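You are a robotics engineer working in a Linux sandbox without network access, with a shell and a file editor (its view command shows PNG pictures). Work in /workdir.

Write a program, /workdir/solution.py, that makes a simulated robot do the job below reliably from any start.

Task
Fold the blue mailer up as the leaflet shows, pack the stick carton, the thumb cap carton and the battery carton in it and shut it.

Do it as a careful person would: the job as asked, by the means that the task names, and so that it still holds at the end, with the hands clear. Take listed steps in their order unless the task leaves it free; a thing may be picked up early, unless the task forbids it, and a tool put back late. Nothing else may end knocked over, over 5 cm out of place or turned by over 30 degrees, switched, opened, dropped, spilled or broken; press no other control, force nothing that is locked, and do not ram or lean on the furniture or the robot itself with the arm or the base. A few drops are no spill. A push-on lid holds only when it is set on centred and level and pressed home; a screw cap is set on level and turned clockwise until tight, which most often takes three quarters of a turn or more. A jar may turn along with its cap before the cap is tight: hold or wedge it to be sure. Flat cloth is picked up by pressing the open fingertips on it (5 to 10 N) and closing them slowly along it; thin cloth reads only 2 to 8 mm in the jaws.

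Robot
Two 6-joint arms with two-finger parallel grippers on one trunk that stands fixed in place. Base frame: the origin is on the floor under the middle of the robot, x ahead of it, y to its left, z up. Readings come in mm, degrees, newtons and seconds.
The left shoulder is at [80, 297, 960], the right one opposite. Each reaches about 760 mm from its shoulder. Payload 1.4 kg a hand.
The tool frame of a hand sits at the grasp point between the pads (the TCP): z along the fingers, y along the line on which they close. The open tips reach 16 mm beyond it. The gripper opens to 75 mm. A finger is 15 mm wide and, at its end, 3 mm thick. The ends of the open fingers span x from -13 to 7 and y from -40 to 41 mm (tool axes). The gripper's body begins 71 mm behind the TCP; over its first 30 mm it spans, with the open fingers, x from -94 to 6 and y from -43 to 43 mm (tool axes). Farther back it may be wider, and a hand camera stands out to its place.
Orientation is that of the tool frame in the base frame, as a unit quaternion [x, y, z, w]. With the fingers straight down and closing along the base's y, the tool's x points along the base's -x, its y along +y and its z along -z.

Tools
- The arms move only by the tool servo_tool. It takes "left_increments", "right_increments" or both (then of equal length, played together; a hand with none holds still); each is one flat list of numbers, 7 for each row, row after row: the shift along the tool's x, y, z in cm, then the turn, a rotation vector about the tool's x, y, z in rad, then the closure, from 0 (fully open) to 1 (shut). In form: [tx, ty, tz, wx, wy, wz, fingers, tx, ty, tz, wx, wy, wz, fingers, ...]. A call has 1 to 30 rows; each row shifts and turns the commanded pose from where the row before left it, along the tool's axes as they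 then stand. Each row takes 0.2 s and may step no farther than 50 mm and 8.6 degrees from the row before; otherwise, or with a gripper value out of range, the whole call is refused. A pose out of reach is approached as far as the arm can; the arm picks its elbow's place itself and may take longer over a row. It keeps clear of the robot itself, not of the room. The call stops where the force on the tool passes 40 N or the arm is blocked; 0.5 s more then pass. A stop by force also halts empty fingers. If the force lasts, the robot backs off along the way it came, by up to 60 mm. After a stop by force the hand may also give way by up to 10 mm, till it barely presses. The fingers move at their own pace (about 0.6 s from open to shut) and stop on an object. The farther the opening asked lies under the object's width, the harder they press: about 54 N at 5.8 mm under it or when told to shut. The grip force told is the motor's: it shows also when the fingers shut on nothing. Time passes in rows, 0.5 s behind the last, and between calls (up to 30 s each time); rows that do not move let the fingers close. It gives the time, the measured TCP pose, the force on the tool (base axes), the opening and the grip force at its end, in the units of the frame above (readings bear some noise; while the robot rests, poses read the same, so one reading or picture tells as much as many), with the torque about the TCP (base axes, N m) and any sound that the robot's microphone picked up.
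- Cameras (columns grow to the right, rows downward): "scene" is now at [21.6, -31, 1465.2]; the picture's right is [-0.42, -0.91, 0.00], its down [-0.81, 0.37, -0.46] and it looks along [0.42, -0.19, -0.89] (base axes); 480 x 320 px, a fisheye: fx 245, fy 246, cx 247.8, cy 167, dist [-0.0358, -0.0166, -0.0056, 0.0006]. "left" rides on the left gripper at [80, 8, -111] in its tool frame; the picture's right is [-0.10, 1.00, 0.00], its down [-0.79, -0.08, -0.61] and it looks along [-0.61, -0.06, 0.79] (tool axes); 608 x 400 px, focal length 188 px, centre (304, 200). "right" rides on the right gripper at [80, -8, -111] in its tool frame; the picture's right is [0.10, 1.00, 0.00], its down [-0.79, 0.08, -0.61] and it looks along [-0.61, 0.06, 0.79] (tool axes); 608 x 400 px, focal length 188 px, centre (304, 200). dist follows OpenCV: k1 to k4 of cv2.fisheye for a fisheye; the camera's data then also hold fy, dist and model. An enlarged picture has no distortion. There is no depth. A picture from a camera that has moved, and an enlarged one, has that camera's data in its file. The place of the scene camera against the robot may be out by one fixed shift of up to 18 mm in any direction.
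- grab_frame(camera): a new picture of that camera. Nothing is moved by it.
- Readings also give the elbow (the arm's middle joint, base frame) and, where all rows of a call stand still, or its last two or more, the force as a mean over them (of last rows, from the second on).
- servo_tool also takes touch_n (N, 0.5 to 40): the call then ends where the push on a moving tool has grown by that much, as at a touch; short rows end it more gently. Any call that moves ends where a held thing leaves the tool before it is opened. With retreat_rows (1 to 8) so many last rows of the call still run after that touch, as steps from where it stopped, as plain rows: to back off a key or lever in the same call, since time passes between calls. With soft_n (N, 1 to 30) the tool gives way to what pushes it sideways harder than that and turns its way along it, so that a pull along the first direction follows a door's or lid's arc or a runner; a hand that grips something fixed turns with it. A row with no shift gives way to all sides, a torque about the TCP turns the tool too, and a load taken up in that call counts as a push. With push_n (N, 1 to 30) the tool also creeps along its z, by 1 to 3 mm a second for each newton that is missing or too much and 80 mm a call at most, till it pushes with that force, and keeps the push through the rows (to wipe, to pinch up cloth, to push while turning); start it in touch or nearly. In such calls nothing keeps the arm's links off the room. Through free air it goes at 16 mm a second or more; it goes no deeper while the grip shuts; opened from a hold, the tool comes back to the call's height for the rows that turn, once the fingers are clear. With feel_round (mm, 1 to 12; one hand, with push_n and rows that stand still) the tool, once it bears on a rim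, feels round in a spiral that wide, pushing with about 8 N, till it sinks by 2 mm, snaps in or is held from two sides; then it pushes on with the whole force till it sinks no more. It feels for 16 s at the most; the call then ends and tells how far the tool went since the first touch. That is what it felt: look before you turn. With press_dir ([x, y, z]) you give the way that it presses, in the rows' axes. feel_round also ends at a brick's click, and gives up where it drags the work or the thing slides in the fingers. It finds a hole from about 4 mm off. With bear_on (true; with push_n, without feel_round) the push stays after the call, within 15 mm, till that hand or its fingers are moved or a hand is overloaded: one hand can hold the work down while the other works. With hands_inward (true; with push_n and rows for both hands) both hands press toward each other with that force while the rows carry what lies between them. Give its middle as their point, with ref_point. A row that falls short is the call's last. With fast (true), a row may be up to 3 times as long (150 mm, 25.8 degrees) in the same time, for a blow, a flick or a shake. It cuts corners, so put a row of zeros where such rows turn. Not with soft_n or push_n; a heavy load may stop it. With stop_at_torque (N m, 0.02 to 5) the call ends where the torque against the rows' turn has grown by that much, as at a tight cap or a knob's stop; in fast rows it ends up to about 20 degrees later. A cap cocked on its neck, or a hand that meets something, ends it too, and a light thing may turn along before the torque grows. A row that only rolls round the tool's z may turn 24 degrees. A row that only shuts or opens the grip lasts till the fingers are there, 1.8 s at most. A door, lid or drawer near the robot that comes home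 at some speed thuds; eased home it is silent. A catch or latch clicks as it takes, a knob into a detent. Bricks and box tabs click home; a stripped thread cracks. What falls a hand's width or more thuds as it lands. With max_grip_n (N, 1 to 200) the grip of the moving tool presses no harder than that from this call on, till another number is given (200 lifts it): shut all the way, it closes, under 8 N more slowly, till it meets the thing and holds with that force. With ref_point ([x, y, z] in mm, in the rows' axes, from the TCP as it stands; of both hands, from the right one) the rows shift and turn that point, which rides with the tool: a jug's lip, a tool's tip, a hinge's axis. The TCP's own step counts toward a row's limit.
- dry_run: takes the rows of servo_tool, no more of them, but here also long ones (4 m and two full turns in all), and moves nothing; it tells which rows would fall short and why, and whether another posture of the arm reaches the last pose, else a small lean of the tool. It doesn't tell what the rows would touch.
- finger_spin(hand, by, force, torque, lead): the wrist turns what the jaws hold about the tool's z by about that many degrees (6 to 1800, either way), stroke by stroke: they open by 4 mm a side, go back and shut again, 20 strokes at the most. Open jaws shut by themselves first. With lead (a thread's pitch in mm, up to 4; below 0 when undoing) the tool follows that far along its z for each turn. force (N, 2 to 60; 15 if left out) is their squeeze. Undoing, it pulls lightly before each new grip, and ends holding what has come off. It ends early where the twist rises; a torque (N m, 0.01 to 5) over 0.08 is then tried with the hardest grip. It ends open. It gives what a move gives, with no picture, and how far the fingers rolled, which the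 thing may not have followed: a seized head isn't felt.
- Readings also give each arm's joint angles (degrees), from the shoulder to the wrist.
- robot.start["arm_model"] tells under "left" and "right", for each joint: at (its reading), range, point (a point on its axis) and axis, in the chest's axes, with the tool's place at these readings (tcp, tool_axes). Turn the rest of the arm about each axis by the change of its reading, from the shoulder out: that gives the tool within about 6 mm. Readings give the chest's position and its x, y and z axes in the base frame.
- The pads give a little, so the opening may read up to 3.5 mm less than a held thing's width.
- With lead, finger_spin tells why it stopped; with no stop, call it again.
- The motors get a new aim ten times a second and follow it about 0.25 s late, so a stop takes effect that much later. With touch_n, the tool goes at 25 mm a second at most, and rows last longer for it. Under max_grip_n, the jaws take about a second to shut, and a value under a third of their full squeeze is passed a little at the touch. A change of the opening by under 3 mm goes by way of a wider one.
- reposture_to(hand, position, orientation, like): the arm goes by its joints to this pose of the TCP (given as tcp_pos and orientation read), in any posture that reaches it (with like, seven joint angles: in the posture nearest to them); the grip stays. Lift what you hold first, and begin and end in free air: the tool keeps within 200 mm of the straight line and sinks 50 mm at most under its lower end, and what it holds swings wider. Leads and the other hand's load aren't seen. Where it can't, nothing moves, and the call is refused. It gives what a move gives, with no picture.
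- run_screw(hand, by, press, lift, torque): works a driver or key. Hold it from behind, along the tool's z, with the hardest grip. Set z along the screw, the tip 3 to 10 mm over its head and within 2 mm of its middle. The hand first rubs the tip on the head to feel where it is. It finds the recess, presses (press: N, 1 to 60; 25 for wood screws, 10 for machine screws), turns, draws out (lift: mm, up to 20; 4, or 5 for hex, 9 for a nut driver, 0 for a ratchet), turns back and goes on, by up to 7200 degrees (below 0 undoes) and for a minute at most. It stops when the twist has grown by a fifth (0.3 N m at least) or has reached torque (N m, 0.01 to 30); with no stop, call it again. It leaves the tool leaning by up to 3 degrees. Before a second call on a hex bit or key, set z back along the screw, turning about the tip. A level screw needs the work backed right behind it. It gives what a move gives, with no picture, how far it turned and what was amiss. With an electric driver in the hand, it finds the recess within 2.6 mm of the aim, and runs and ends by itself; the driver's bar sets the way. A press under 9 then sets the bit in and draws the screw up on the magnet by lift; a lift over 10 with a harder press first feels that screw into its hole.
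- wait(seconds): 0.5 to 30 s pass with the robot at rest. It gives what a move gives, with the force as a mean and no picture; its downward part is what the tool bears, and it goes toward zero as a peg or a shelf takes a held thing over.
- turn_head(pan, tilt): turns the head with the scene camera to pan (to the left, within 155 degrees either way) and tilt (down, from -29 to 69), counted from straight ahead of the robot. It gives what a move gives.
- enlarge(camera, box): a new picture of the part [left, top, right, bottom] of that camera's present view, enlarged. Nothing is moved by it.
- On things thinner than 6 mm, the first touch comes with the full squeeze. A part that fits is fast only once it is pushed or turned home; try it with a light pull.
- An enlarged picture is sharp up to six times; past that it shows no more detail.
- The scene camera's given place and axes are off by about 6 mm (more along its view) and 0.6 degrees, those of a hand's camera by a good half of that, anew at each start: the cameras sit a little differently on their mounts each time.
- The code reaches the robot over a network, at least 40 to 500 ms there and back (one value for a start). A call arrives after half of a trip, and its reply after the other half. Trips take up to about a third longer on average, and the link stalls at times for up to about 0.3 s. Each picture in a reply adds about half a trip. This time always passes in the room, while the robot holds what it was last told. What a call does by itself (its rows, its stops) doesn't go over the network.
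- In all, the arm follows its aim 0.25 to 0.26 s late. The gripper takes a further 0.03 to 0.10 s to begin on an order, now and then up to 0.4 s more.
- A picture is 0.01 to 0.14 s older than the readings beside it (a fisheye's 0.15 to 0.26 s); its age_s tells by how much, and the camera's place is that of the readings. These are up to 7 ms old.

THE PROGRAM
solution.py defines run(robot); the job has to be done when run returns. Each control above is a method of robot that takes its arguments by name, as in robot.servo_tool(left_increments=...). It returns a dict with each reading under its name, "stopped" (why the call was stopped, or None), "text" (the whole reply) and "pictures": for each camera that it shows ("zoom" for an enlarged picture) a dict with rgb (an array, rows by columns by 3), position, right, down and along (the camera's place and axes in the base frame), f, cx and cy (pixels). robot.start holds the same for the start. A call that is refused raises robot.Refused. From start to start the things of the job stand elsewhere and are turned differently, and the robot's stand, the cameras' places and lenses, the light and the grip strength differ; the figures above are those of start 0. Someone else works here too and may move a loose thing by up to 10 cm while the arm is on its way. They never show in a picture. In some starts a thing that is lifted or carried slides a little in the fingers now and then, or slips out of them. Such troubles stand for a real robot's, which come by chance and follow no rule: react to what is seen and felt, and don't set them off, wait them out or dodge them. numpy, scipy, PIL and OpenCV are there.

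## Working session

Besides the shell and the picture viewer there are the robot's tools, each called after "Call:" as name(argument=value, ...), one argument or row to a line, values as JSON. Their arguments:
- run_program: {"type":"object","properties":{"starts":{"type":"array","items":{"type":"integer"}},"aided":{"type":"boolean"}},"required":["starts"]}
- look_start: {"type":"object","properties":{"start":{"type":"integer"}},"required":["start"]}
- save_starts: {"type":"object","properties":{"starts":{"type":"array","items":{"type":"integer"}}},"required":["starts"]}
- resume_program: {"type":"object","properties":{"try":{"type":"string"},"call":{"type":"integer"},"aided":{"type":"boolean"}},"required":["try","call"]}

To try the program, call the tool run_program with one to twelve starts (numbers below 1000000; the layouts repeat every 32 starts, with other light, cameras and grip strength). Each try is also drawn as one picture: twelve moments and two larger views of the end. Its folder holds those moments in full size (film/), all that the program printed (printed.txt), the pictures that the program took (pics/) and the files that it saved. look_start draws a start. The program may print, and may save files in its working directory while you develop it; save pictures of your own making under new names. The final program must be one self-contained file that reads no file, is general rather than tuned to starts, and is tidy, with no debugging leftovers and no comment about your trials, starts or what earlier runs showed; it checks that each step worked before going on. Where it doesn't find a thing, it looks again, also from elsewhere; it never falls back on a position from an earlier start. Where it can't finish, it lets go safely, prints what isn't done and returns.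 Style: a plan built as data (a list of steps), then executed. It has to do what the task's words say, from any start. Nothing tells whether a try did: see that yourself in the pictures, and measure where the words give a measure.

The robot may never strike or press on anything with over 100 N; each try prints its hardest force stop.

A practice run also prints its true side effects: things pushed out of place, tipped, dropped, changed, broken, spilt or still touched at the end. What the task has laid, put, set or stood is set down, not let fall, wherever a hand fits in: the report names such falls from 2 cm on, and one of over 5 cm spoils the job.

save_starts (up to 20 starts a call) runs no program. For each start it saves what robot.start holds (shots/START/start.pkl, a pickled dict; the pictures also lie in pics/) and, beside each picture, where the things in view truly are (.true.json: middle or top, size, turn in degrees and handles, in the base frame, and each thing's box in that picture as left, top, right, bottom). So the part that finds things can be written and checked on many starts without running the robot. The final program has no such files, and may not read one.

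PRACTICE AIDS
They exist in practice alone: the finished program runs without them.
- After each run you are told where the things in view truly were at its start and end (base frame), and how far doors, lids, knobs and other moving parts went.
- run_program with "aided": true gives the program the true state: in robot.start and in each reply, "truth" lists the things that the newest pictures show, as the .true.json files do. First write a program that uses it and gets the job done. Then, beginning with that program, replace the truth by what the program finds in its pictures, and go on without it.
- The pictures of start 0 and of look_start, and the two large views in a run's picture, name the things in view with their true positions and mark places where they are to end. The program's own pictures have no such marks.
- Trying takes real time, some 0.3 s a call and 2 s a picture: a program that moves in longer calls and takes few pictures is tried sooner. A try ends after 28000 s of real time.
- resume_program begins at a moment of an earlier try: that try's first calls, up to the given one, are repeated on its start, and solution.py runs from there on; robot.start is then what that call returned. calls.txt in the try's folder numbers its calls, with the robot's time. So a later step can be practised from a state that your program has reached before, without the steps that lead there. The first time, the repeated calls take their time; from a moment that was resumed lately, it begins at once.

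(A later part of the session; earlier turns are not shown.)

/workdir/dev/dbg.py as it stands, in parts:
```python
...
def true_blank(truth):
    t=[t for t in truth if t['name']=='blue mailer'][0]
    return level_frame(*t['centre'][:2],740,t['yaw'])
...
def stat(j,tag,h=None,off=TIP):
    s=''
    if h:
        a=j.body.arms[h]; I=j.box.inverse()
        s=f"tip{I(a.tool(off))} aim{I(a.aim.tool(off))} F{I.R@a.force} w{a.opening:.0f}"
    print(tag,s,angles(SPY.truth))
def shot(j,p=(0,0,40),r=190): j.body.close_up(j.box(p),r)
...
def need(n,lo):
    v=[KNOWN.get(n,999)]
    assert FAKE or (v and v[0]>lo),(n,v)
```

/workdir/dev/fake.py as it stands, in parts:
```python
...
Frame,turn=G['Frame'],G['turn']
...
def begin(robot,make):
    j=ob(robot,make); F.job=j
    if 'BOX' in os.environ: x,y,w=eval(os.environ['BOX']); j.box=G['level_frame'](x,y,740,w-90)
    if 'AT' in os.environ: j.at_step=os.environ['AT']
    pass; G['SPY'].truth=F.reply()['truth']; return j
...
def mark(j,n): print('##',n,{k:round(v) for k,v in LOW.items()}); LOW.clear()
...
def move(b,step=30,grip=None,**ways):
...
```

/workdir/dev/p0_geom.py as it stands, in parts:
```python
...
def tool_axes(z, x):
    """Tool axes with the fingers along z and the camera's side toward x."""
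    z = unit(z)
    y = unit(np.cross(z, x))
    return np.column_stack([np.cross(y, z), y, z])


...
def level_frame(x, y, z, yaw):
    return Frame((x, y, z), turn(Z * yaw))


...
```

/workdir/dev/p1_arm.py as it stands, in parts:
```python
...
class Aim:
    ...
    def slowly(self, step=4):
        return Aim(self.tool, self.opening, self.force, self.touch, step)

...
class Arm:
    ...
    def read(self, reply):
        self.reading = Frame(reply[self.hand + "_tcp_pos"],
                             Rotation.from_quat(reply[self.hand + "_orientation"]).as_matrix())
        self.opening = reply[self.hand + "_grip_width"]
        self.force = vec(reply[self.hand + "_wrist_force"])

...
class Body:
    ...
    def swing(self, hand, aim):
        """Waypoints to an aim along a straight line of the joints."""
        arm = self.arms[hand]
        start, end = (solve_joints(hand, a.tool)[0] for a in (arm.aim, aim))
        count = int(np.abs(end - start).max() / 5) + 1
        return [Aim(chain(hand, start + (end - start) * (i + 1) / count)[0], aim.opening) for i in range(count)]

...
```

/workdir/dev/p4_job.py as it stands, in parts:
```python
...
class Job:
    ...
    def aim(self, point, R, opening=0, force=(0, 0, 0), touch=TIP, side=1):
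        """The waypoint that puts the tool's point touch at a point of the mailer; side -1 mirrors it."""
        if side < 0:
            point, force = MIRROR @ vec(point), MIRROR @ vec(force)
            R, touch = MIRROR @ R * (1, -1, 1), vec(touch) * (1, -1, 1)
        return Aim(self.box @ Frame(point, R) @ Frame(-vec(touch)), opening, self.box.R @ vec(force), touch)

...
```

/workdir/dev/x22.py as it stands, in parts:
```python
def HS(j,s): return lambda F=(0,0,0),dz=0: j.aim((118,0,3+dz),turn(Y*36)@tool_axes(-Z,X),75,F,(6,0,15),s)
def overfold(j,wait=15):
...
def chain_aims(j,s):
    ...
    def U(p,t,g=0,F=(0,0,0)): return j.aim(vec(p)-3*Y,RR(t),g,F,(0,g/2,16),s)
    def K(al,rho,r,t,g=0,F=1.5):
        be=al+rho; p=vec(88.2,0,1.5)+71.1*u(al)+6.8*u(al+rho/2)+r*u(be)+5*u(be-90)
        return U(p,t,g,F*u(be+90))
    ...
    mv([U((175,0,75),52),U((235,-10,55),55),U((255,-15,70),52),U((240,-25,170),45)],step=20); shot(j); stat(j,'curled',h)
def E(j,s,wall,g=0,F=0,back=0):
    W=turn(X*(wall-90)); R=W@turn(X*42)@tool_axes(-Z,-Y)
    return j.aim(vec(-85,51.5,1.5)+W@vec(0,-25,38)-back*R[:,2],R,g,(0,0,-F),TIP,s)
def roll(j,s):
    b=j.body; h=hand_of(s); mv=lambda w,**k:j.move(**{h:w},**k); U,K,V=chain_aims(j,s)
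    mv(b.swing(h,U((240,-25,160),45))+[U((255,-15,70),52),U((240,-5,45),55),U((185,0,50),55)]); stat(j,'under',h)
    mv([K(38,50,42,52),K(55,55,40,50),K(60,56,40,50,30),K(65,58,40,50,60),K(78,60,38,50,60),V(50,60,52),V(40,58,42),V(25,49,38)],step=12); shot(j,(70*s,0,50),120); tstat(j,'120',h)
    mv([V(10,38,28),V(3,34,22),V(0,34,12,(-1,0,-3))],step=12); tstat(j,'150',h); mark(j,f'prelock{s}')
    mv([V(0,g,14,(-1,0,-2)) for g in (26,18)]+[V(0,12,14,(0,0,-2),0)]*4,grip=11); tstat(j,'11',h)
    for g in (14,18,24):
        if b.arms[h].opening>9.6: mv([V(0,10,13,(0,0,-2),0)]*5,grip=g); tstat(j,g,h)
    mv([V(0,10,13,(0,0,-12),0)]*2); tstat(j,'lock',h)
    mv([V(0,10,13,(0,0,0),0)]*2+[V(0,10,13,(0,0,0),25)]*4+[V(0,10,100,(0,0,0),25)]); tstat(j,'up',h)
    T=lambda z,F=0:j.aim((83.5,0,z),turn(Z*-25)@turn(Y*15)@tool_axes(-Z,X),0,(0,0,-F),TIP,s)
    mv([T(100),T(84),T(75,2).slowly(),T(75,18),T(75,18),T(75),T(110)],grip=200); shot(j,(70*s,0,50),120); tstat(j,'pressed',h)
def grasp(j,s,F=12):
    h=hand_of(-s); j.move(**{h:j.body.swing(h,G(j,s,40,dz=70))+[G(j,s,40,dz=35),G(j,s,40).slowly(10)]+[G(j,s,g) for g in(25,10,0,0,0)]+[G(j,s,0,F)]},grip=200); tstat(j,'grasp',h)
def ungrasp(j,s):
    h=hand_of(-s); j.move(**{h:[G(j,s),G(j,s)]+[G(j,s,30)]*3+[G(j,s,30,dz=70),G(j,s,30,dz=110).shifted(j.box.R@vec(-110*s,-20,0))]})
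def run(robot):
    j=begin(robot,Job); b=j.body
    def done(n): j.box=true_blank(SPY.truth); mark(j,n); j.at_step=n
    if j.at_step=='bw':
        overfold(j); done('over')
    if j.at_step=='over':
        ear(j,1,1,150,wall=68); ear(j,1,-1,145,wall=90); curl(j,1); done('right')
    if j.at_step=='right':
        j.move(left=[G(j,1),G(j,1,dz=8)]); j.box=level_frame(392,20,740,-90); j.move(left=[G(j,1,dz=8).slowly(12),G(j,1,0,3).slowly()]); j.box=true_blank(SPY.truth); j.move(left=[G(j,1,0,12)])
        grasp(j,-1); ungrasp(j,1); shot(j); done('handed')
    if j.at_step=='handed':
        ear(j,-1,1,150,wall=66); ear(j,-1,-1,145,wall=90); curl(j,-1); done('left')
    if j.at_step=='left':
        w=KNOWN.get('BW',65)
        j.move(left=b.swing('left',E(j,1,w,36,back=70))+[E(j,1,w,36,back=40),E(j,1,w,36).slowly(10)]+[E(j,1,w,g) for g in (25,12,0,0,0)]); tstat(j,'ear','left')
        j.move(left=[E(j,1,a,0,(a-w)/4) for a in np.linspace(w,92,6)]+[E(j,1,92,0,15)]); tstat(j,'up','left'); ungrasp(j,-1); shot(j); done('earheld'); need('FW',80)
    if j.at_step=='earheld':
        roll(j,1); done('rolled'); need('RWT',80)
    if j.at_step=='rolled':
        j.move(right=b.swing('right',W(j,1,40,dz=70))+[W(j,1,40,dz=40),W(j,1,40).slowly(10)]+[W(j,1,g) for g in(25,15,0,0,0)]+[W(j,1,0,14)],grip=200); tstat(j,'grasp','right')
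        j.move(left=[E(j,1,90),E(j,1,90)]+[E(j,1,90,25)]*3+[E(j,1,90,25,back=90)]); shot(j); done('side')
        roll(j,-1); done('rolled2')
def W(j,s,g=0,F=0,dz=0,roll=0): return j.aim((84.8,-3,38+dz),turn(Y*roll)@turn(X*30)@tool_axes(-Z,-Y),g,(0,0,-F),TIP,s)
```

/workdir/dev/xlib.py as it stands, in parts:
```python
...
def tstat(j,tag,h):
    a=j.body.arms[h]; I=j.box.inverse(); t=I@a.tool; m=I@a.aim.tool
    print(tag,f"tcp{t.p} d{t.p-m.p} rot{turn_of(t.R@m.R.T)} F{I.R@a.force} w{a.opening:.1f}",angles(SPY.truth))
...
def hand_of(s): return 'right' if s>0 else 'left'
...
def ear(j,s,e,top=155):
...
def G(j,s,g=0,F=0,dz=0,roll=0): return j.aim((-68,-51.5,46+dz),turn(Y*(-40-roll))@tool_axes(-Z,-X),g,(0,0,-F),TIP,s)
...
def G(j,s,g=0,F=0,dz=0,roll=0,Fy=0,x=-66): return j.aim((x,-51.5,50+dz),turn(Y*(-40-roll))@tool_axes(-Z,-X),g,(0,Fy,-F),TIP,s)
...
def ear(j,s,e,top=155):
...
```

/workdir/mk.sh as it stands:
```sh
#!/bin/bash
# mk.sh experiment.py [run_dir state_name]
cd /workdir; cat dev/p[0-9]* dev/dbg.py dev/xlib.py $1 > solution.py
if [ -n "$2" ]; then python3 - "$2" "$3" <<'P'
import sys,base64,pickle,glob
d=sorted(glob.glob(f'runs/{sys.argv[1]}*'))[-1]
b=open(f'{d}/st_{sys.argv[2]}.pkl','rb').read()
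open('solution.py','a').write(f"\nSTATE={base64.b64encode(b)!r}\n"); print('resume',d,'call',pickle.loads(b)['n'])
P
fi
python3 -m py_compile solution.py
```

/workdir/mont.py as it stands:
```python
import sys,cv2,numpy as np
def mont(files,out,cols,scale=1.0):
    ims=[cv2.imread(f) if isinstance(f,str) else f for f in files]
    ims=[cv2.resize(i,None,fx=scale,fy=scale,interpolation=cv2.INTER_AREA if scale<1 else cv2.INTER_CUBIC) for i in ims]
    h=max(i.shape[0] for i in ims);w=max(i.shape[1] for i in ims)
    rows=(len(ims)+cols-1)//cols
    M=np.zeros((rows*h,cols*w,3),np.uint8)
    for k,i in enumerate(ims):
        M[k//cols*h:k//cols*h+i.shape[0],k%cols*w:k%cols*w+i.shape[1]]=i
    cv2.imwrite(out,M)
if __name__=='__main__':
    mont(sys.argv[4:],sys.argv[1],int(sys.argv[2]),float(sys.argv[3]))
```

```bash
cd /workdir; cat dev/fake.py; cat last.sh zs.sh; ls runs/065_start11 runs/063*; cat runs/065_start11/printed.txt | cut -c1-220 | head -70
```

```text
"""offline run of solution.py against a kinematic stub: prints out-of-reach rows and row counts"""
import sys,pickle,numpy as np,os
from scipy.spatial.transform import Rotation
src=open('/workdir/solution.py').read(); G={'__name__':'sol'}; exec(src,G)
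Frame,turn=G['Frame'],G['turn']
class Fake:
    def __init__(s):
        s.start=pickle.load(open('/workdir/shots/11/start.pkl','rb')); s.n=0; s.job=None; s.w={'left':75,'right':75}
    def reply(s):
        r=dict(s.start); b=s.job.body; r['text']=''; r['stopped']=None
        for h,a in b.arms.items():
            t=G['chain'](h,a.joints)[0]
            r[h+'_tcp_pos']=t.p; r[h+'_orientation']=Rotation.from_matrix(t.R).as_quat(); r[h+'_grip_width']=a.aim.opening; r[h+'_wrist_force']=[0,0,0]
        B=s.job.box; r['truth']=[dict(name='blue mailer',centre=list(B.p),yaw=G['heading'](B.R[:,0]),tilt=0)]
        r['pictures']=dict(r['pictures'],zoom=r['pictures']['scene'])
        return r
    def servo_tool(s,**k):
        s.n+=1
        if '-v' in sys.argv: print('   [call',s.n,{a:len(v)//7 for a,v in k.items() if 'incr' in a},']')
        return s.reply()
    def __getattr__(s,k): return lambda **kw: s.reply()
F=Fake()
ob=G['begin']
def begin(robot,make):
    j=ob(robot,make); F.job=j
    if 'BOX' in os.environ: x,y,w=eval(os.environ['BOX']); j.box=G['level_frame'](x,y,740,w-90)
    if 'AT' in os.environ: j.at_step=os.environ['AT']
    pass; G['SPY'].truth=F.reply()['truth']; return j
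G['begin']=begin
LOW={}
def mark(j,n): print('##',n,{k:round(v) for k,v in LOW.items()}); LOW.clear()
G['mark']=mark
orows=G['Arm'].rows_to; cnt={'left':0,'right':0}
def rows_to(a,aim):
    r=orows(a,aim); m=G['solve_joints'](a.hand,a.command)[1]; c=G['chest_clearance'](a.command); cnt[a.hand]+=len(r)
    for k,v in((a.hand[0]+'m',m),(a.hand[0]+'c',c)): LOW[k]=min(LOW.get(k,99),v)
    if min(m,c)<3: print(f'   !! {a.hand} margin {m:.0f} chest {c:.0f} at',F.job.box.inverse()(aim.tool.p),'q',G['solve_joints'](a.hand,a.command)[0].round())
    if '-r' in sys.argv: print('      row',cnt[a.hand],a.hand,F.job.box.inverse()(aim.tool(aim.touch)),aim.opening,aim.force)
    return r
G['Arm'].rows_to=rows_to
def balls(a):
    t,P,A=G['chain'](a.hand,a.joints); w=a.aim.opening/2
    L=[((0,s*w,z),r) for s in(1,-1) for z,r in((12,5),(-10,10))]+[((x,s*(w+12),z),r) for s in(1,-1) for x,z,r in((-5,-35,14),(-35,-35,14),(-8,-58,16),(-45,-58,16),(-80,-60,14))]
    L+=[((x,y,-88),20) for x in(-12,-45,-76) for y in(-25,25)]+[((-44,0,z),34) for z in(-120,-150,-180)]+[((88,0,-124),24),((45,0,-135),10)]
    C=[t(p) for p,r in L]+[P[4],P[3],(P[3]+P[4])/2]+[P[2]+(P[3]-P[2])*k for k in(0,.2,.4,.6,.8)]; R=[r for p,r in L]+[45,45,40]+[45]*5
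    return np.array(C),np.array(R)
omove=G['Body'].move
def move(b,step=30,grip=None,**ways):
    import copy
    paths={h:b.arms[h].path(w,step) for h,w in ways.items()}; worst=(1e9,)
    for i in range(max(map(len,paths.values()))):
        S=[]
        for h,a in b.arms.items():
            c=copy.copy(a)
            if h in paths: c.aim=paths[h][min(i,len(paths[h])-1)]; c.joints=G['solve_joints'](h,c.aim.tool)[0]
            S.append(balls(c))
        D=np.linalg.norm(S[0][0][:,None]-S[1][0],axis=2)-S[0][1][:,None]-S[1][1]
        worst=min(worst,(D.min(),i,np.unravel_index(D.argmin(),D.shape)))
    if worst[0]<25: print(f'   !! arms {worst[0]:.0f} mm at row {worst[1]} balls',[int(v) for v in worst[2]])
    return omove(b,step,grip,**ways)
G['Body'].move=move
G['FAKE']=True; os.chdir('/tmp'); G['run'](F)
#!/bin/bash
ls -d /workdir/runs/* | tail -${1:-1} | head -1
#!/bin/bash
cd /workdir; python3 mont.py m.png ${1:-4} ${2:-0.9} $(ls $(./last.sh)/pics/*zoom*.png | tail -${3:-12})
runs/063_start11:
calls.txt
film
film.png
pics
printed.txt
solution.py
st_rolled.pkl
st_up.pkl

runs/065_start11:
calls.txt
film
film.png
pics
printed.txt
solution.py
st_earheld.pkl
st_handed.pkl
st_left.pkl
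st_over.pkl
st_right.pkl
open tcp[-35.  -38.2  70.3] d[-1.9 -0.2 -0.7] rot[ 0.4  0.3 -0.3] F[-0.7 -3.6 -0.5] w30.0 M(392,64,743) -92 t1 BW=68 FW=89 RFE=-3 RLW=1 ROW=1
to 125 tcp[-37.7 -29.3  57.6] d[ -4.6 -22.   -4.6] rot[-4.6  0.6 -0.2] F[-1.4 -8.8  4.2] w30.8 M(393,64,741) -92 t0 BW=68 FW=95 RFE=-21 RLW=1
to 155 tcp[-46.6 -18.4  21.8] d[-13.6 -29.3 -19.9] rot[-6.1  3.3 -1. ] F[-0.6 -7.9  7. ] w30.4 M(404,65,741) -96 t0 BW=68 FW=95 RFE=-21
free tcp[-35.2 -53.7  68.4] d[-2.1 -2.7 -2.6] rot[-0.5  0.7 -0.1] F[-0.3  2.4 -0.3] w30.0 M(406,65,742) -97 t0 BW=68 FW=64 LOW=-1 RFE=-9 RLW=1 RWT=1
pinch tcp[-73.9 -42.7  63.8] d[2.4 8.8 1.6] rot[ 3.9 -0.8 -2.2] F[-1.1  1.6 11.2] w2.7 M(403,66,741) -95 t0 FW=86 RFE=-9 RLW=1 RWT=1
## over call 100 M(404,67,742) -94 t0 BW=68 FW=86 RFE=-9 RLW=1 RWT=1
to 150 tip[59.8 47.4 32.8] aim[58.2 37.1 28.9] F[ 1.4 -1.   2.2] w0 M(406,68,741) -93 t0 BW=56 FW=86 RBE=139 RFE=-9 RLW=1 RWT=1
free tip[156.9  27.6 100.4] aim[156.3  28.1 102.5] F[-0.7 -0.3 -2.5] w0 M(406,68,741) -93 t0 FW=86 RBE=80 RFE=-9 RLW=1 RWT=1
to 145 tip[ 54.2 -38.7  23. ] aim[ 60.8 -25.   21.5] F[1.1 0.1 0.9] w0 M(407,69,741) -92 t0 BW=65 FW=86 RBE=80 RFE=165 RWT=1
free tip[159.3 -17.1  92.7] aim[159.  -18.5  91.5] F[-2.  -0.4 -2.3] w0 M(407,69,741) -92 t0 BW=65 FW=86 RBE=80 RFE=96 RWT=1
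lifted tcp[-77.  -48.5  90.7] d[-0.1  3.   1. ] rot[ 1.3 -0.3 -0.4] F[ 0.1  0.7 -0.2] w2.7 M(407,74,757) -94 t14 BW=66 FW=75 LOW=2 RFE=96 RWT=1
55 tip[122.   -4.4 103.7] aim[120.9  -3.  105.8] F[ 0.7 -0.3 -2.8] w0 M(408,76,741) -94 t0 FW=89 LOW=1 RBE=80 RFE=96 RIW=6 RLW=1 ROW=65 RWT=7
curled tip[241.1 -27.8 169.9] aim[240. -28. 170.] F[ 0.4 -1.7 -2.4] w0 M(408,76,741) -94 t0 BW=66 FW=89 LOW=1 RFE=96 RIW=1
## right call 120 M(408,76,741) -94 t0 BW=66 FW=89 LOW=1 RFE=96 RIW=1
grasp tcp[ 73.7 -52.5  63.7] d[-2.6 -1.   1.4] rot[-0.4  0.9 -0.1] F[-0.6 -1.7 14.1] w2.7 M(401,29,741) -90 t0 BW=67 FW=90 RBE=80 RFE=79 RIW=1 ROW=18 RWT=1
## handed call 127 M(401,30,741) -90 t0 BW=67 FW=90 RBE=80 RFE=79 RIW=1 RLW=1 ROW=18 RWT=1
to 150 tip[-60.7  46.7  31.9] aim[-58.2  38.1  29.4] F[-2.  -0.5 -0.3] w0 M(400,30,741) -89 t0 BW=58 FW=90 LBE=150 RBE=80 RFE=80 ROW=20 RWT=1
free tip[-157.1   28.1  101.4] aim[-156.3   29.2  103.3] F[ 0.8 -0.2 -1.9] w0 M(400,30,742) -89 t0 FW=90 LBE=87 RBE=80 RFE=80 ROW=20 RWT=1
to 145 tip[-54.1 -38.2  21.5] aim[-60.8 -25.   21.5] F[-0.3 -1.6  2. ] w0 M(401,30,742) -89 t0 BW=62 FW=90 LBE=87 LFE=164 RBE=80 RFE=80 RIW=1 ROW=20 RWT=1
free tip[-159.1  -18.9   90.4] aim[-159.   -18.5   91.5] F[ 0.5  0.2 -1.5] w0 M(401,30,742) -89 t0 FW=90 LBE=87 LFE=96 RBE=80 RFE=80 RIW=1 ROW=20 RWT=1
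lifted tcp[ 76.5 -49.5  91.9] d[-0.5  2.   2.2] rot[0.6 0.2 0.2] F[-0.4 -1.1 -1.4] w2.7 M(403,30,756) -89 t14 BW=62 FW=76 LFE=96 RBE=80 RFE=80 RIW=1 ROW=20 RWT=1
55 tip[-120.4   -5.2  104.4] aim[-120.9   -3.   105.8] F[-0.9  1.5 -0.4] w0 M(408,22,742) -90 t0 FW=89 LBE=87 LFE=96 LIW=6 LOW=67 LWT=7 RBE=80 RFE=80 ROW=20 RWT=1
curled tip[-240.5  -29.3  168.5] aim[-240.  -28.  170.] F[ 0.4 -0.4 -2.6] w0 M(408,23,742) -90 t0 BW=64 FW=89 LFE=96 LIW=1 RBE=80 RFE=80 RIW=1 RLW=1 ROW=20 RWT=1
## left call 146 M(408,23,742) -90 t0 BW=64 FW=89 LFE=96 LIW=1 RBE=80 RFE=80 RIW=1 RLW=1 ROW=20 RWT=1
ear tcp[-85.7  40.3  59.8] d[-0.7 -1.2 -2.3] rot[-0.3  0.1  0. ] F[-0.6 -1.3  1.8] w2.3 M(408,23,741) -90 t0 BW=64 FW=89 LBE=91 LFE=96 LOW=29 LWT=1 RBE=80 RFE=80 ROW=20 RWT=1
up tcp[-84.8  10.2  45.1] d[ 0.2 -3.8 -5. ] rot[-0.1 -0.2 -0.7] F[ 1.7  0.6 11.4] w2.3 M(408,23,741) -90 t0 BW=92 FW=89 LBE=90 LFE=96 LIW=1 LOW=29 LWT=1 RBE=79 RFE=80 ROW=3
## earheld call 150 M(412,21,742) -88 t0 BW=93 FW=55 LBE=88 LFE=96 LIW=1 LOW=29 LWT=1 RFE=80 RLW=1
Traceback (most recent call last):
  File "solution.py", line 1029, in run
    j.move(left=[E(j,1,a,0,(a-w)/4) for a in np.linspace(w,92,6)]+[E(j,1,92,0,15)]); tstat(j,'up','left'); ungrasp(j,-1); shot(j); done('earheld'); need('FW',80)
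                                                                                                                                                    ~~~~^^^^^^^^^
  File "solution.py", line 591, in need
    assert FAKE or (v and v[0]>lo),(n,v)
           ^^^^^^^^^^^^^^^^^^^^^^^
AssertionError: ('FW', [54.7])
```

View /workdir/start0/pics/000_scene.png

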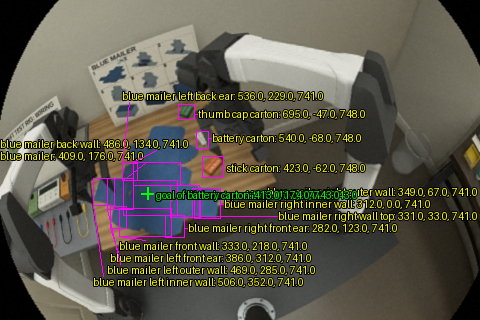

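```bash
cd /workdir
python3 - <<'E'
s=open('dev/x22.py').read()
head=s[:s.index('def run(robot)')]+s[s.index('def W(j,s'):]
head=head.replace("j.aim((118,0,3+dz),turn(Y*36)@tool_axes(-Z,X),75,F,(6,0,15),s)","j.aim((158,0,3+dz),turn(Y*38)@tool_axes(-Z,X),70,F,(6,0,15),s)")
head=head.replace("def E(j,s,wall,g=0,F=0,back=0):","def E(j,s,wall,g=0,F=0,back=0,dz=0,roll=0):").replace("R=W@turn(X*42)@tool_axes(-Z,-Y)","R=turn(Y*-roll)@W@turn(X*42)@tool_axes(-Z,-Y)").replace("-back*R[:,2],R,g","-back*R[:,2]+dz*Z,R,g")
head=head.replace("""def roll(j,s):
    b=j.body; h=hand_of(s); mv=lambda w,**k:j.move(**{h:w},**k); U,K,V=chain_aims(j,s)
    mv(b.swing(h,U((240,-25,160),45))+[U((255,-15,70),52),U((240,-5,45),55),U((185,0,50),55)]); stat(j,'under',h)
    mv([K(38,50,42,52)""","""def roll(j,s,H,up=28):
    b=j.body; h=hand_of(s); o=hand_of(-s); mv=lambda w,**k:j.move(**{h:w},**k); U,K,V=chain_aims(j,s)
    j.move(**{o:[H(),H(dz=up,roll=3).slowly(8)],h:b.swing(h,U((275,-10,70),55))}); shot(j,(130*s,0,30),150); tstat(j,'lifted',o)
    mv([U((265,-10,16),55),U((260,-10,10),55).slowly(),U((205,-5,12),55).slowly(8)])
    j.move(**{o:[H(dz=5).slowly(8),H().slowly(),H(F=14)]}); shot(j,(100*s,0,30),170); tstat(j,'lowered',o); j.box=true_blank(SPY.truth)
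    mv([K(8,35,45,55),K(20,42,45,55),K(38,50,42,52)""")
open('dev/xlib.py','a').write(head)
E
cat > dev/x23.py <<'E'
def run(robot):
    j=begin(robot,Job); b=j.body
    def done(n): j.box=true_blank(SPY.truth); mark(j,n); j.at_step=n
    def see(): j.box=true_blank(SPY.truth)
    if j.at_step=='bw':
        overfold(j); done('over')
    if j.at_step=='over':
        j.move(left=[G(j,1),G(j,1,dz=8)]); j.box=level_frame(392,20,740,-90); j.move(left=[G(j,1,dz=8).slowly(12),G(j,1,0,3).slowly()]); see(); j.move(left=[G(j,1,0,12)]); see()
        ear(j,1,1,153,wall=68); see(); ear(j,1,-1,145,wall=90); done('right')
    if j.at_step=='right':
        grasp(j,-1); ungrasp(j,1); shot(j); done('handed')
    if j.at_step=='handed':
        ear(j,-1,1,153,wall=66); see(); ear(j,-1,-1,145,wall=90); done('left')
    if j.at_step=='left':
        w=KNOWN.get('BW',65)
        j.move(left=b.swing('left',E(j,1,w,36,back=70))+[E(j,1,w,36,back=40),E(j,1,w,36).slowly(10)]+[E(j,1,w,g) for g in (25,12,0,0,0)]); tstat(j,'ear','left')
        j.move(left=[E(j,1,a,0,(a-w)/4) for a in np.linspace(w,90,6)]+[E(j,1,90,0,15)]); tstat(j,'up','left'); ungrasp(j,-1); shot(j); done('earheld'); need('FW',78)
    if j.at_step=='earheld':
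        roll(j,1,lambda **k:E(j,1,90,**k)); done('rolled'); need('RWT',80)
    if j.at_step=='rolled':
        j.move(right=b.swing('right',W(j,1,40,dz=70))+[W(j,1,40,dz=40),W(j,1,40).slowly(10)]+[W(j,1,g) for g in(25,15,0,0,0)]+[W(j,1,0,14)],grip=200); tstat(j,'grasp','right')
        j.move(left=[E(j,1,90),E(j,1,90)]+[E(j,1,90,25)]*3+[E(j,1,90,25,back=90)]); shot(j); done('side')
    if j.at_step=='side':
        roll(j,-1,lambda **k:W(j,1,**k)); done('rolled2')
E
./mk.sh dev/x23.py 055 bw; python3 dev/fake.py | grep -E '!!|##|Error'
```

```text
resume runs/055_start11 call 90
## over {'rm': 22, 'rc': 99, 'lm': 44, 'lc': 99}
## right {'lm': 45, 'lc': 99, 'rm': 17, 'rc': 41}
## handed {'rm': 45, 'rc': 93, 'lm': 32, 'lc': 99}
## left {'lm': 17, 'lc': 47}
## earheld {'lm': 44, 'lc': 39, 'rm': 40, 'rc': 99}
## prelock1 {'lm': 44, 'lc': 40, 'rm': 27, 'rc': 53}
## rolled {'rm': 45, 'rc': 37}
## side {'rm': 47, 'rc': 28, 'lm': 42, 'lc': 24}
## prelock-1 {'rm': 54, 'rc': 29, 'lm': 30, 'lc': 33}
## rolled2 {'lm': 43, 'lc': 43}
```

Call:
resume_program(
  try="055_start11",
  call=90,
  aided=true,
)

```text
start 11: the program crashed; ended at 442 s after 63 calls; force stops 0; side effects: spares box left back ear is still touched; spares box lid is still touched; spares box flap is still touched; picture: runs/066_start11/film.png
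truly, at the start (base frame, mm): blue mailer middle [407.0, 59.0, 741.0], turned -83.0 degrees; stick carton middle [381.0, -243.0, 748.0], turned 163.0 degrees; blue mailer inside top [411.0, 59.0, 743.0], turned -83.0 degrees; thumb cap carton middle [583.0, -174.0, 748.0], turned 2.0 degrees; battery carton middle [354.0, -139.0, 748.0], turned -106.0 degrees; blue mailer front wall middle [321.0, 48.0, 741.0], turned to 0.0 degrees (shut 90.0, open 0.0); blue mailer right front ear middle [336.0, -59.0, 741.0], turned to -0.0 degrees (shut 90.0, open 0.0); blue mailer left front ear middle [308.0, 155.0, 741.0], turned to -0.0 degrees (shut 90.0, open 0.0); blue mailer right inner wall middle [432.0, -140.0, 741.0], turned to -0.0 degrees (shut 90.0, open 0.0); blue mailer right wall top middle [428.0, -103.0, 741.0], turned to -0.0 degrees (shut 90.0, open 0.0); blue mailer right outer wall middle [423.0, -64.0, 741.0], turned to -0.0 degrees (shut 90.0, open 0.0); blue mailer left outer wall middle [391.0, 182.0, 741.0], turned to -0.0 degrees (shut 90.0, open 0.0); blue mailer left wall top middle [386.0, 220.0, 741.0], turned to -0.0 degrees (shut 90.0, open 0.0); blue mailer back wall middle [493.0, 70.0, 741.0], turned to -0.0 degrees (shut 90.0, open 0.0); blue mailer right back ear middle [505.0, -37.0, 741.0], turned to 0.0 degrees (shut 90.0, open 0.0); blue mailer left inner wall middle [381.0, 258.0, 741.0], turned to -0.0 degrees (shut 90.0, open 0.0)
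truly, at the end (base frame, mm): blue mailer middle [408.0, 35.0, 743.0], turned -87.0 degrees; stick carton middle [393.0, -212.0, 748.0], turned -179.0 degrees; blue mailer inside top [412.0, 36.0, 744.0], turned -87.0 degrees; thumb cap carton middle [583.0, -174.0, 748.0], turned 2.0 degrees; battery carton middle [499.0, -279.0, 748.0], turned 178.0 degrees; blue mailer left back ear middle [431.0, 122.0, 775.0], turned to 91.9 degrees (shut 90.0, open 0.0); blue mailer left front ear middle [371.0, 116.0, 778.0], turned to 98.2 degrees (shut 90.0, open 0.0); blue mailer left outer wall middle [400.0, 159.0, 742.0], turned to 1.3 degrees (shut 90.0, open 0.0); blue mailer right lid wing middle [463.0, -63.0, 865.0], turned to -0.9 degrees (shut 90.0, open 0.0); blue mailer right wall top middle [413.0, -48.0, 817.0], turned to 69.5 degrees (shut 90.0, open 0.0); blue mailer left lid wing middle [451.0, 143.0, 861.0], turned to -1.4 degrees (shut 90.0, open 0.0); blue mailer right outer wall middle [413.0, -52.0, 780.0], turned to 89.9 degrees (shut 90.0, open 0.0); blue mailer right inner wall middle [413.0, -45.0, 783.0], turned to 108.8 degrees (shut 90.0, open 0.0); blue mailer back wall middle [458.0, 39.0, 779.0], turned to 91.3 degrees (shut 90.0, open 0.0); blue mailer right front ear middle [381.0, -51.0, 780.0], turned to 89.5 degrees (shut 90.0, open 0.0); blue mailer right back ear middle [441.0, -47.0, 778.0], turned to 89.5 degrees (shut 90.0, open 0.0)
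truly, parts that move: blue mailer front wall turns from 90 (shut) to 0 (open) degrees: 0 at the start, 0 to 149.1 on the way, 84.5 at the end; blue mailer right front ear turns from 90 (shut) to 0 (open) degrees: -0 at the start, -29.9 to 164 on the way, 89.5 at the end; blue mailer left front ear turns from 90 (shut) to 0 (open) degrees: -0 at the start, -29.9 to 168.7 on the way, 98.2 at the end; blue mailer right inner wall turns from 90 (shut) to 0 (open) degrees: -0 at the start, -0 to 110.6 on the way, 108.8 at the end; blue mailer right wall top turns from 90 (shut) to 0 (open) degrees: -0 at the start, -0 to 94 on the way, 69.5 at the end; blue mailer right outer wall turns from 90 (shut) to 0 (open) degrees: -0 at the start, -0.1 to 90.3 on the way, 89.9 at the end; blue mailer left outer wall turns from 90 (shut) to 0 (open) degrees: -0 at the start, -0 to 1.3 on the way, 1.3 at the end; blue mailer left wall top turns from 90 (shut) to 0 (open) degrees: -0 at the start, -0 to 0.1 on the way, 0.1 at the end
WT=1
lowered tcp[-92.   15.4  46.7] d[-7.  -0.4 -4.7] rot[0.1 0.5 2. ] F[-3.1 -3.  17. ] w2.3 M(402,31,742) -89 t0 BW=91 FW=89 LBE=92 LFE=98 Lid=-1 RIW=5 ROW=8 RWT=6
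120 tcp[72.7 -8.1 65.4] d[-0.8 -0.7  4.2] rot[0.  0.1 0.1] F[ 5.5 -5.5  3.4] w49.0 M(402,32,741) -89 t0 BW=91 LBE=93 LFE=98 RBE=90 RFE=90 RIW=16 RLW=-2 ROW=90 RWT=93
150 tcp[73.1 -9.6 24. ] d[ 0.4 -1.6 -1.9] rot[-0.6 -0.5  0.3] F[0.8 0.5 1.8] w31.9 M(402,32,741) -89 t0 BW=91 FW=84 LBE=93 LFE=98 RBE=90 RFE=90 RIW=68 ROW=90 RWT=94
## prelock1 call 145 M(402,32,741) -89 t0 BW=91 FW=84 LBE=93 LFE=98 RBE=90 RFE=90 RIW=68 ROW=90 RWT=94
11 tcp[79.1 -7.6 24.8] d[-4.6  0.4 -3. ] rot[ 0.   1.  -0.1] F[-1.5  1.2  0. ] w25.5 M(402,32,741) -90 t0 BW=91 FW=84 LBE=93 LFE=98 RBE=90 RFE=90 RIW=82 ROW=90 RWT=85
14 tcp[80.5 -8.  24.6] d[-4.2  0.  -2.2] rot[-0.2  1.2 -0.2] F[-1.1  0.8  1. ] w22.4 M(402,32,741) -90 t0 BW=91 FW=84 LBE=93 LFE=98 RBE=90 RFE=90 RIW=88 ROW=90 RWT=81
18 tcp[83.5 -8.9 24.5] d[-1.2 -0.9 -2.4] rot[-0.4  0.6 -0.2] F[0.1 0.1 0.1] w12.5 M(402,32,741) -90 t0 BW=91 FW=84 LBE=93 LFE=98 RBE=90 RFE=90 RIW=108 ROW=90 RWT=69
24 tcp[85.9 -8.5 24.6] d[ 1.2 -0.5 -2.2] rot[-0.4  0.3 -0.3] F[-0.8  0.2 -0.7] w8.7 M(402,32,741) -90 t0 BW=91 FW=84 LBE=93 LFE=98 RBE=90 RFE=90 RIW=111 ROW=90 RWT=69
lock tcp[ 85.7 -10.4  22.5] d[ 1.  -2.4 -4.4] rot[-0.9  0.2 -0.2] F[-1.7  2.1  7.6] w8.7 M(402,31,741) -90 t0 BW=91 FW=84 LBE=93 LFE=98 RBE=90 RFE=90 RIW=111 ROW=90 RWT=70
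up tcp[ 85.5  -8.1 113. ] d[ 0.8 -0.1 -0.9] rot[-0.4  0.1 -0.3] F[-0.5 -1.1 -2.2] w24.7 M(402,31,741) -90 t0 BW=91 LBE=93 LFE=98 RBE=90 RFE=90 RIW=109 RLW=-2 ROW=90 RWT=69
pressed tcp[131.8   6.9 114.6] d[ 44.5   8.7 -10.9] rot[-0.9 -6.8 -6.9] F[ 8.9  2.8 -3.2] w0.0 M(408,35,743) -87 t1 BW=91 LBE=92 LFE=98 LLW=-1 LOW=1 RBE=90 RFE=90 RIW=109 RLW=-1 ROW=90 RWT=70
## rolled call 153 M(408,35,743) -87 t1 BW=91 LBE=92 LFE=98 LLW=-1 LOW=1 RBE=90 RFE=90 RIW=109 RLW=-1 ROW=90 RWT=70
Traceback (most recent call last):
  File "solution.py", line 1035, in run
    roll(j,1,lambda **k:E(j,1,90,**k)); done('rolled'); need('RWT',80)
                                                        ~~~~^^^^^^^^^^
  File "solution.py", line 591, in need
    assert FAKE or (v and v[0]>lo),(n,v)
           ^^^^^^^^^^^^^^^^^^^^^^^
AssertionError: ('RWT', [69.5])
```

```bash
cd /workdir; cut -c1-200 runs/066_start11/printed.txt | head -32; ./zs.sh 4 0.8 12
```

```text
open tcp[-35.3 -37.   69.7] d[-2.2  1.  -1.3] rot[ 0.3  0.3 -0.1] F[-1.  -3.5 -0.3] w29.6 M(392,64,743) -92 t1 BW=68 FW=90 ROW=1 RWT=1
to 125 tcp[-36.6  -6.9  59.5] d[-3.5  0.4 -2.8] rot[ 0.1  0.9 -0.2] F[-0.5 -6.   1.9] w29.6 M(393,64,742) -92 t0 BW=68 FW=125 RWT=1
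to 155 tcp[-36.8   2.   44.4] d[-3.7 -8.9  2.7] rot[-2.   0.7  0.2] F[-1.  -8.7 17.6] w30.4 M(393,64,741) -92 t0 BW=68 FW=143 LFE=-10 RFE=-10 RWT=1
free tcp[-32.7 -51.2  69.8] d[ 0.4 -0.2 -1.1] rot[ 0.  -0.1 -0.1] F[-0.2  2.6 -0.1] w29.6 M(393,65,742) -92 t0 BW=68 FW=89 LFE=-14 RFE=-14 RLW=1 RWT=1
pinch tcp[-77.2 -50.5  61. ] d[-0.9  1.  -1.3] rot[ 0.7  0.1 -0.3] F[ 0.1  0.1 12.6] w2.7 M(393,65,741) -92 t0 BW=68 FW=89 LFE=-12 RFE=-14 RWT=1
## over call 100 M(393,65,742) -92 t0 BW=68 FW=90 LFE=-12 RFE=-14 RLW=1 RWT=1
to 153 tip[61.2 48.5 32.2] aim[58.2 37.1 28.9] F[ 1.3 -1.3  0.5] w0 M(395,22,742) -89 t0 BW=57 FW=90 LFE=-12 LOW=1 RBE=144 RFE=-14 RLW=1 RWT=1
free tip[157.2  28.4 102.4] aim[156.3  28.1 102.5] F[ 0.4  0.6 -1.3] w0 M(395,22,742) -89 t0 FW=90 LFE=-12 LOW=1 RBE=84 RFE=-14 RLW=1 RWT=1
to 145 tip[ 53.  -38.7  22.8] aim[ 60.8 -25.   21.5] F[ 1.7 -0.4  0.5] w0 M(395,22,742) -89 t0 BW=63 FW=90 LFE=-11 LOW=1 RBE=84 RFE=164 RWT=1
free tip[159.4 -18.   91.2] aim[159.  -18.5  91.5] F[-0.8 -0.3 -2.2] w0 M(395,22,742) -90 t0 FW=90 LFE=-11 LOW=1 RBE=84 RFE=96 RLW=1 RWT=1
## right call 117 M(395,22,742) -90 t0 FW=90 LFE=-11 LOW=1 RBE=84 RFE=96 RLW=1 RWT=1
grasp tcp[ 74.2 -53.3  62.1] d[-2.1 -1.8 -0.2] rot[-0.7  0.2  0.1] F[ 0.8 -0.7 15.9] w2.7 M(395,22,742) -90 t0 BW=64 FW=90 LFE=-11 LOW=1 RBE=84 RFE=50 RWT=1
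## handed call 120 M(395,22,742) -90 t0 BW=64 FW=90 LFE=-11 RBE=84 RFE=50 RLW=1 RWT=1
to 153 tip[-60.6  48.2  33.7] aim[-58.2  38.1  29.4] F[-1.7  1.3  0.4] w0 M(396,22,741) -90 t0 BW=59 FW=91 LBE=147 LFE=-11 RBE=84 RFE=51 ROW=1
free tip[-154.4   27.1  103. ] aim[-156.3   29.2  103.3] F[ 1.2 -1.1 -1.1] w0 M(396,22,742) -90 t0 FW=91 LBE=86 LFE=-11 RBE=84 RFE=51 ROW=1 RWT=1
to 145 tip[-53.2 -37.   22.8] aim[-60.8 -25.   21.5] F[-2.4 -0.1  0.7] w0 M(397,22,742) -90 t0 BW=63 FW=91 LBE=86 LFE=169 RBE=84 RFE=51 ROW=1 RWT=1
free tip[-157.7  -18.7   91.2] aim[-159.   -18.5   91.5] F[ 1.3 -0.3 -3.2] w0 M(397,22,742) -90 t0 BW=63 FW=91 LBE=86 LFE=98 RBE=84 RFE=51 ROW=1 RWT=1
## left call 133 M(397,22,742) -90 t0 BW=63 FW=91 LBE=86 LFE=98 RBE=84 RFE=51 ROW=1 RWT=1
ear tcp[-86.   40.6  60.3] d[-1.  -1.4 -1.8] rot[-0.1  0.3  0.1] F[0.6 0.1 1.9] w2.3 M(397,22,741) -90 t0 BW=63 FW=91 LBE=91 LFE=98 RBE=84 RFE=51 ROW=1
up tcp[-85.5  12.3  46.5] d[-0.5 -3.5 -4.9] rot[-0.2 -0.2 -0.3] F[-1.9 -2.2 12.7] w2.3 M(397,22,741) -90 t0 BW=90 FW=90 LBE=91 LFE=98 RBE=84 RFE=51 ROW=1
## earheld call 137 M(397,22,742) -90 t0 BW=91 FW=89 LBE=90 LFE=98 RFE=75 RLW=1
lifted tcp[-88.7  10.   72.5] d[-3.  -5.8 -6.9] rot[-1.1  0.8  0.1] F[ 1.   0.5 -2.7] w2.3 M(395,20,756) -88 t12 BW=77 FW=89 LBE=88 LFE=98 LOW=1 RWT=1
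lowered tcp[-92.   15.4  46.7] d[-7.  -0.4 -4.7] rot[0.1 0.5 2. ] F[-3.1 -3.  17. ] w2.3 M(402,31,742) -89 t0 BW=91 FW=89 LBE=92 LFE=98 Lid=-1 RIW=5 ROW=8 RWT=6
120 tcp[72.7 -8.1 65.4] d[-0.8 -0.7  4.2] rot[0.  0.1 0.1] F[ 5.5 -5.5  3.4] w49.0 M(402,32,741) -89 t0 BW=91 LBE=93 LFE=98 RBE=90 RFE=90 RIW=16 RLW=-2 ROW=90 RWT=93
150 tcp[73.1 -9.6 24. ] d[ 0.4 -1.6 -1.9] rot[-0.6 -0.5  0.3] F[0.8 0.5 1.8] w31.9 M(402,32,741) -89 t0 BW=91 FW=84 LBE=93 LFE=98 RBE=90 RFE=90 RIW=68 ROW=90 RWT=94
## prelock1 call 145 M(402,32,741) -89 t0 BW=91 FW=84 LBE=93 LFE=98 RBE=90 RFE=90 RIW=68 ROW=90 RWT=94
11 tcp[79.1 -7.6 24.8] d[-4.6  0.4 -3. ] rot[ 0.   1.  -0.1] F[-1.5  1.2  0. ] w25.5 M(402,32,741) -90 t0 BW=91 FW=84 LBE=93 LFE=98 RBE=90 RFE=90 RIW=82 ROW=90 RWT=85
14 tcp[80.5 -8.  24.6] d[-4.2  0.  -2.2] rot[-0.2  1.2 -0.2] F[-1.1  0.8  1. ] w22.4 M(402,32,741) -90 t0 BW=91 FW=84 LBE=93 LFE=98 RBE=90 RFE=90 RIW=88 ROW=90 RWT=81
18 tcp[83.5 -8.9 24.5] d[-1.2 -0.9 -2.4] rot[-0.4  0.6 -0.2] F[0.1 0.1 0.1] w12.5 M(402,32,741) -90 t0 BW=91 FW=84 LBE=93 LFE=98 RBE=90 RFE=90 RIW=108 ROW=90 RWT=69
24 tcp[85.9 -8.5 24.6] d[ 1.2 -0.5 -2.2] rot[-0.4  0.3 -0.3] F[-0.8  0.2 -0.7] w8.7 M(402,32,741) -90 t0 BW=91 FW=84 LBE=93 LFE=98 RBE=90 RFE=90 RIW=111 ROW=90 RWT=69
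lock tcp[ 85.7 -10.4  22.5] d[ 1.  -2.4 -4.4] rot[-0.9  0.2 -0.2] F[-1.7  2.1  7.6] w8.7 M(402,31,741) -90 t0 BW=91 FW=84 LBE=93 LFE=98 RBE=90 RFE=90 RIW=111 ROW=90 RWT=70
up tcp[ 85.5  -8.1 113. ] d[ 0.8 -0.1 -0.9] rot[-0.4  0.1 -0.3] F[-0.5 -1.1 -2.2] w24.7 M(402,31,741) -90 t0 BW=91 LBE=93 LFE=98 RBE=90 RFE=90 RIW=109 RLW=-2 ROW=90 RWT=69
```

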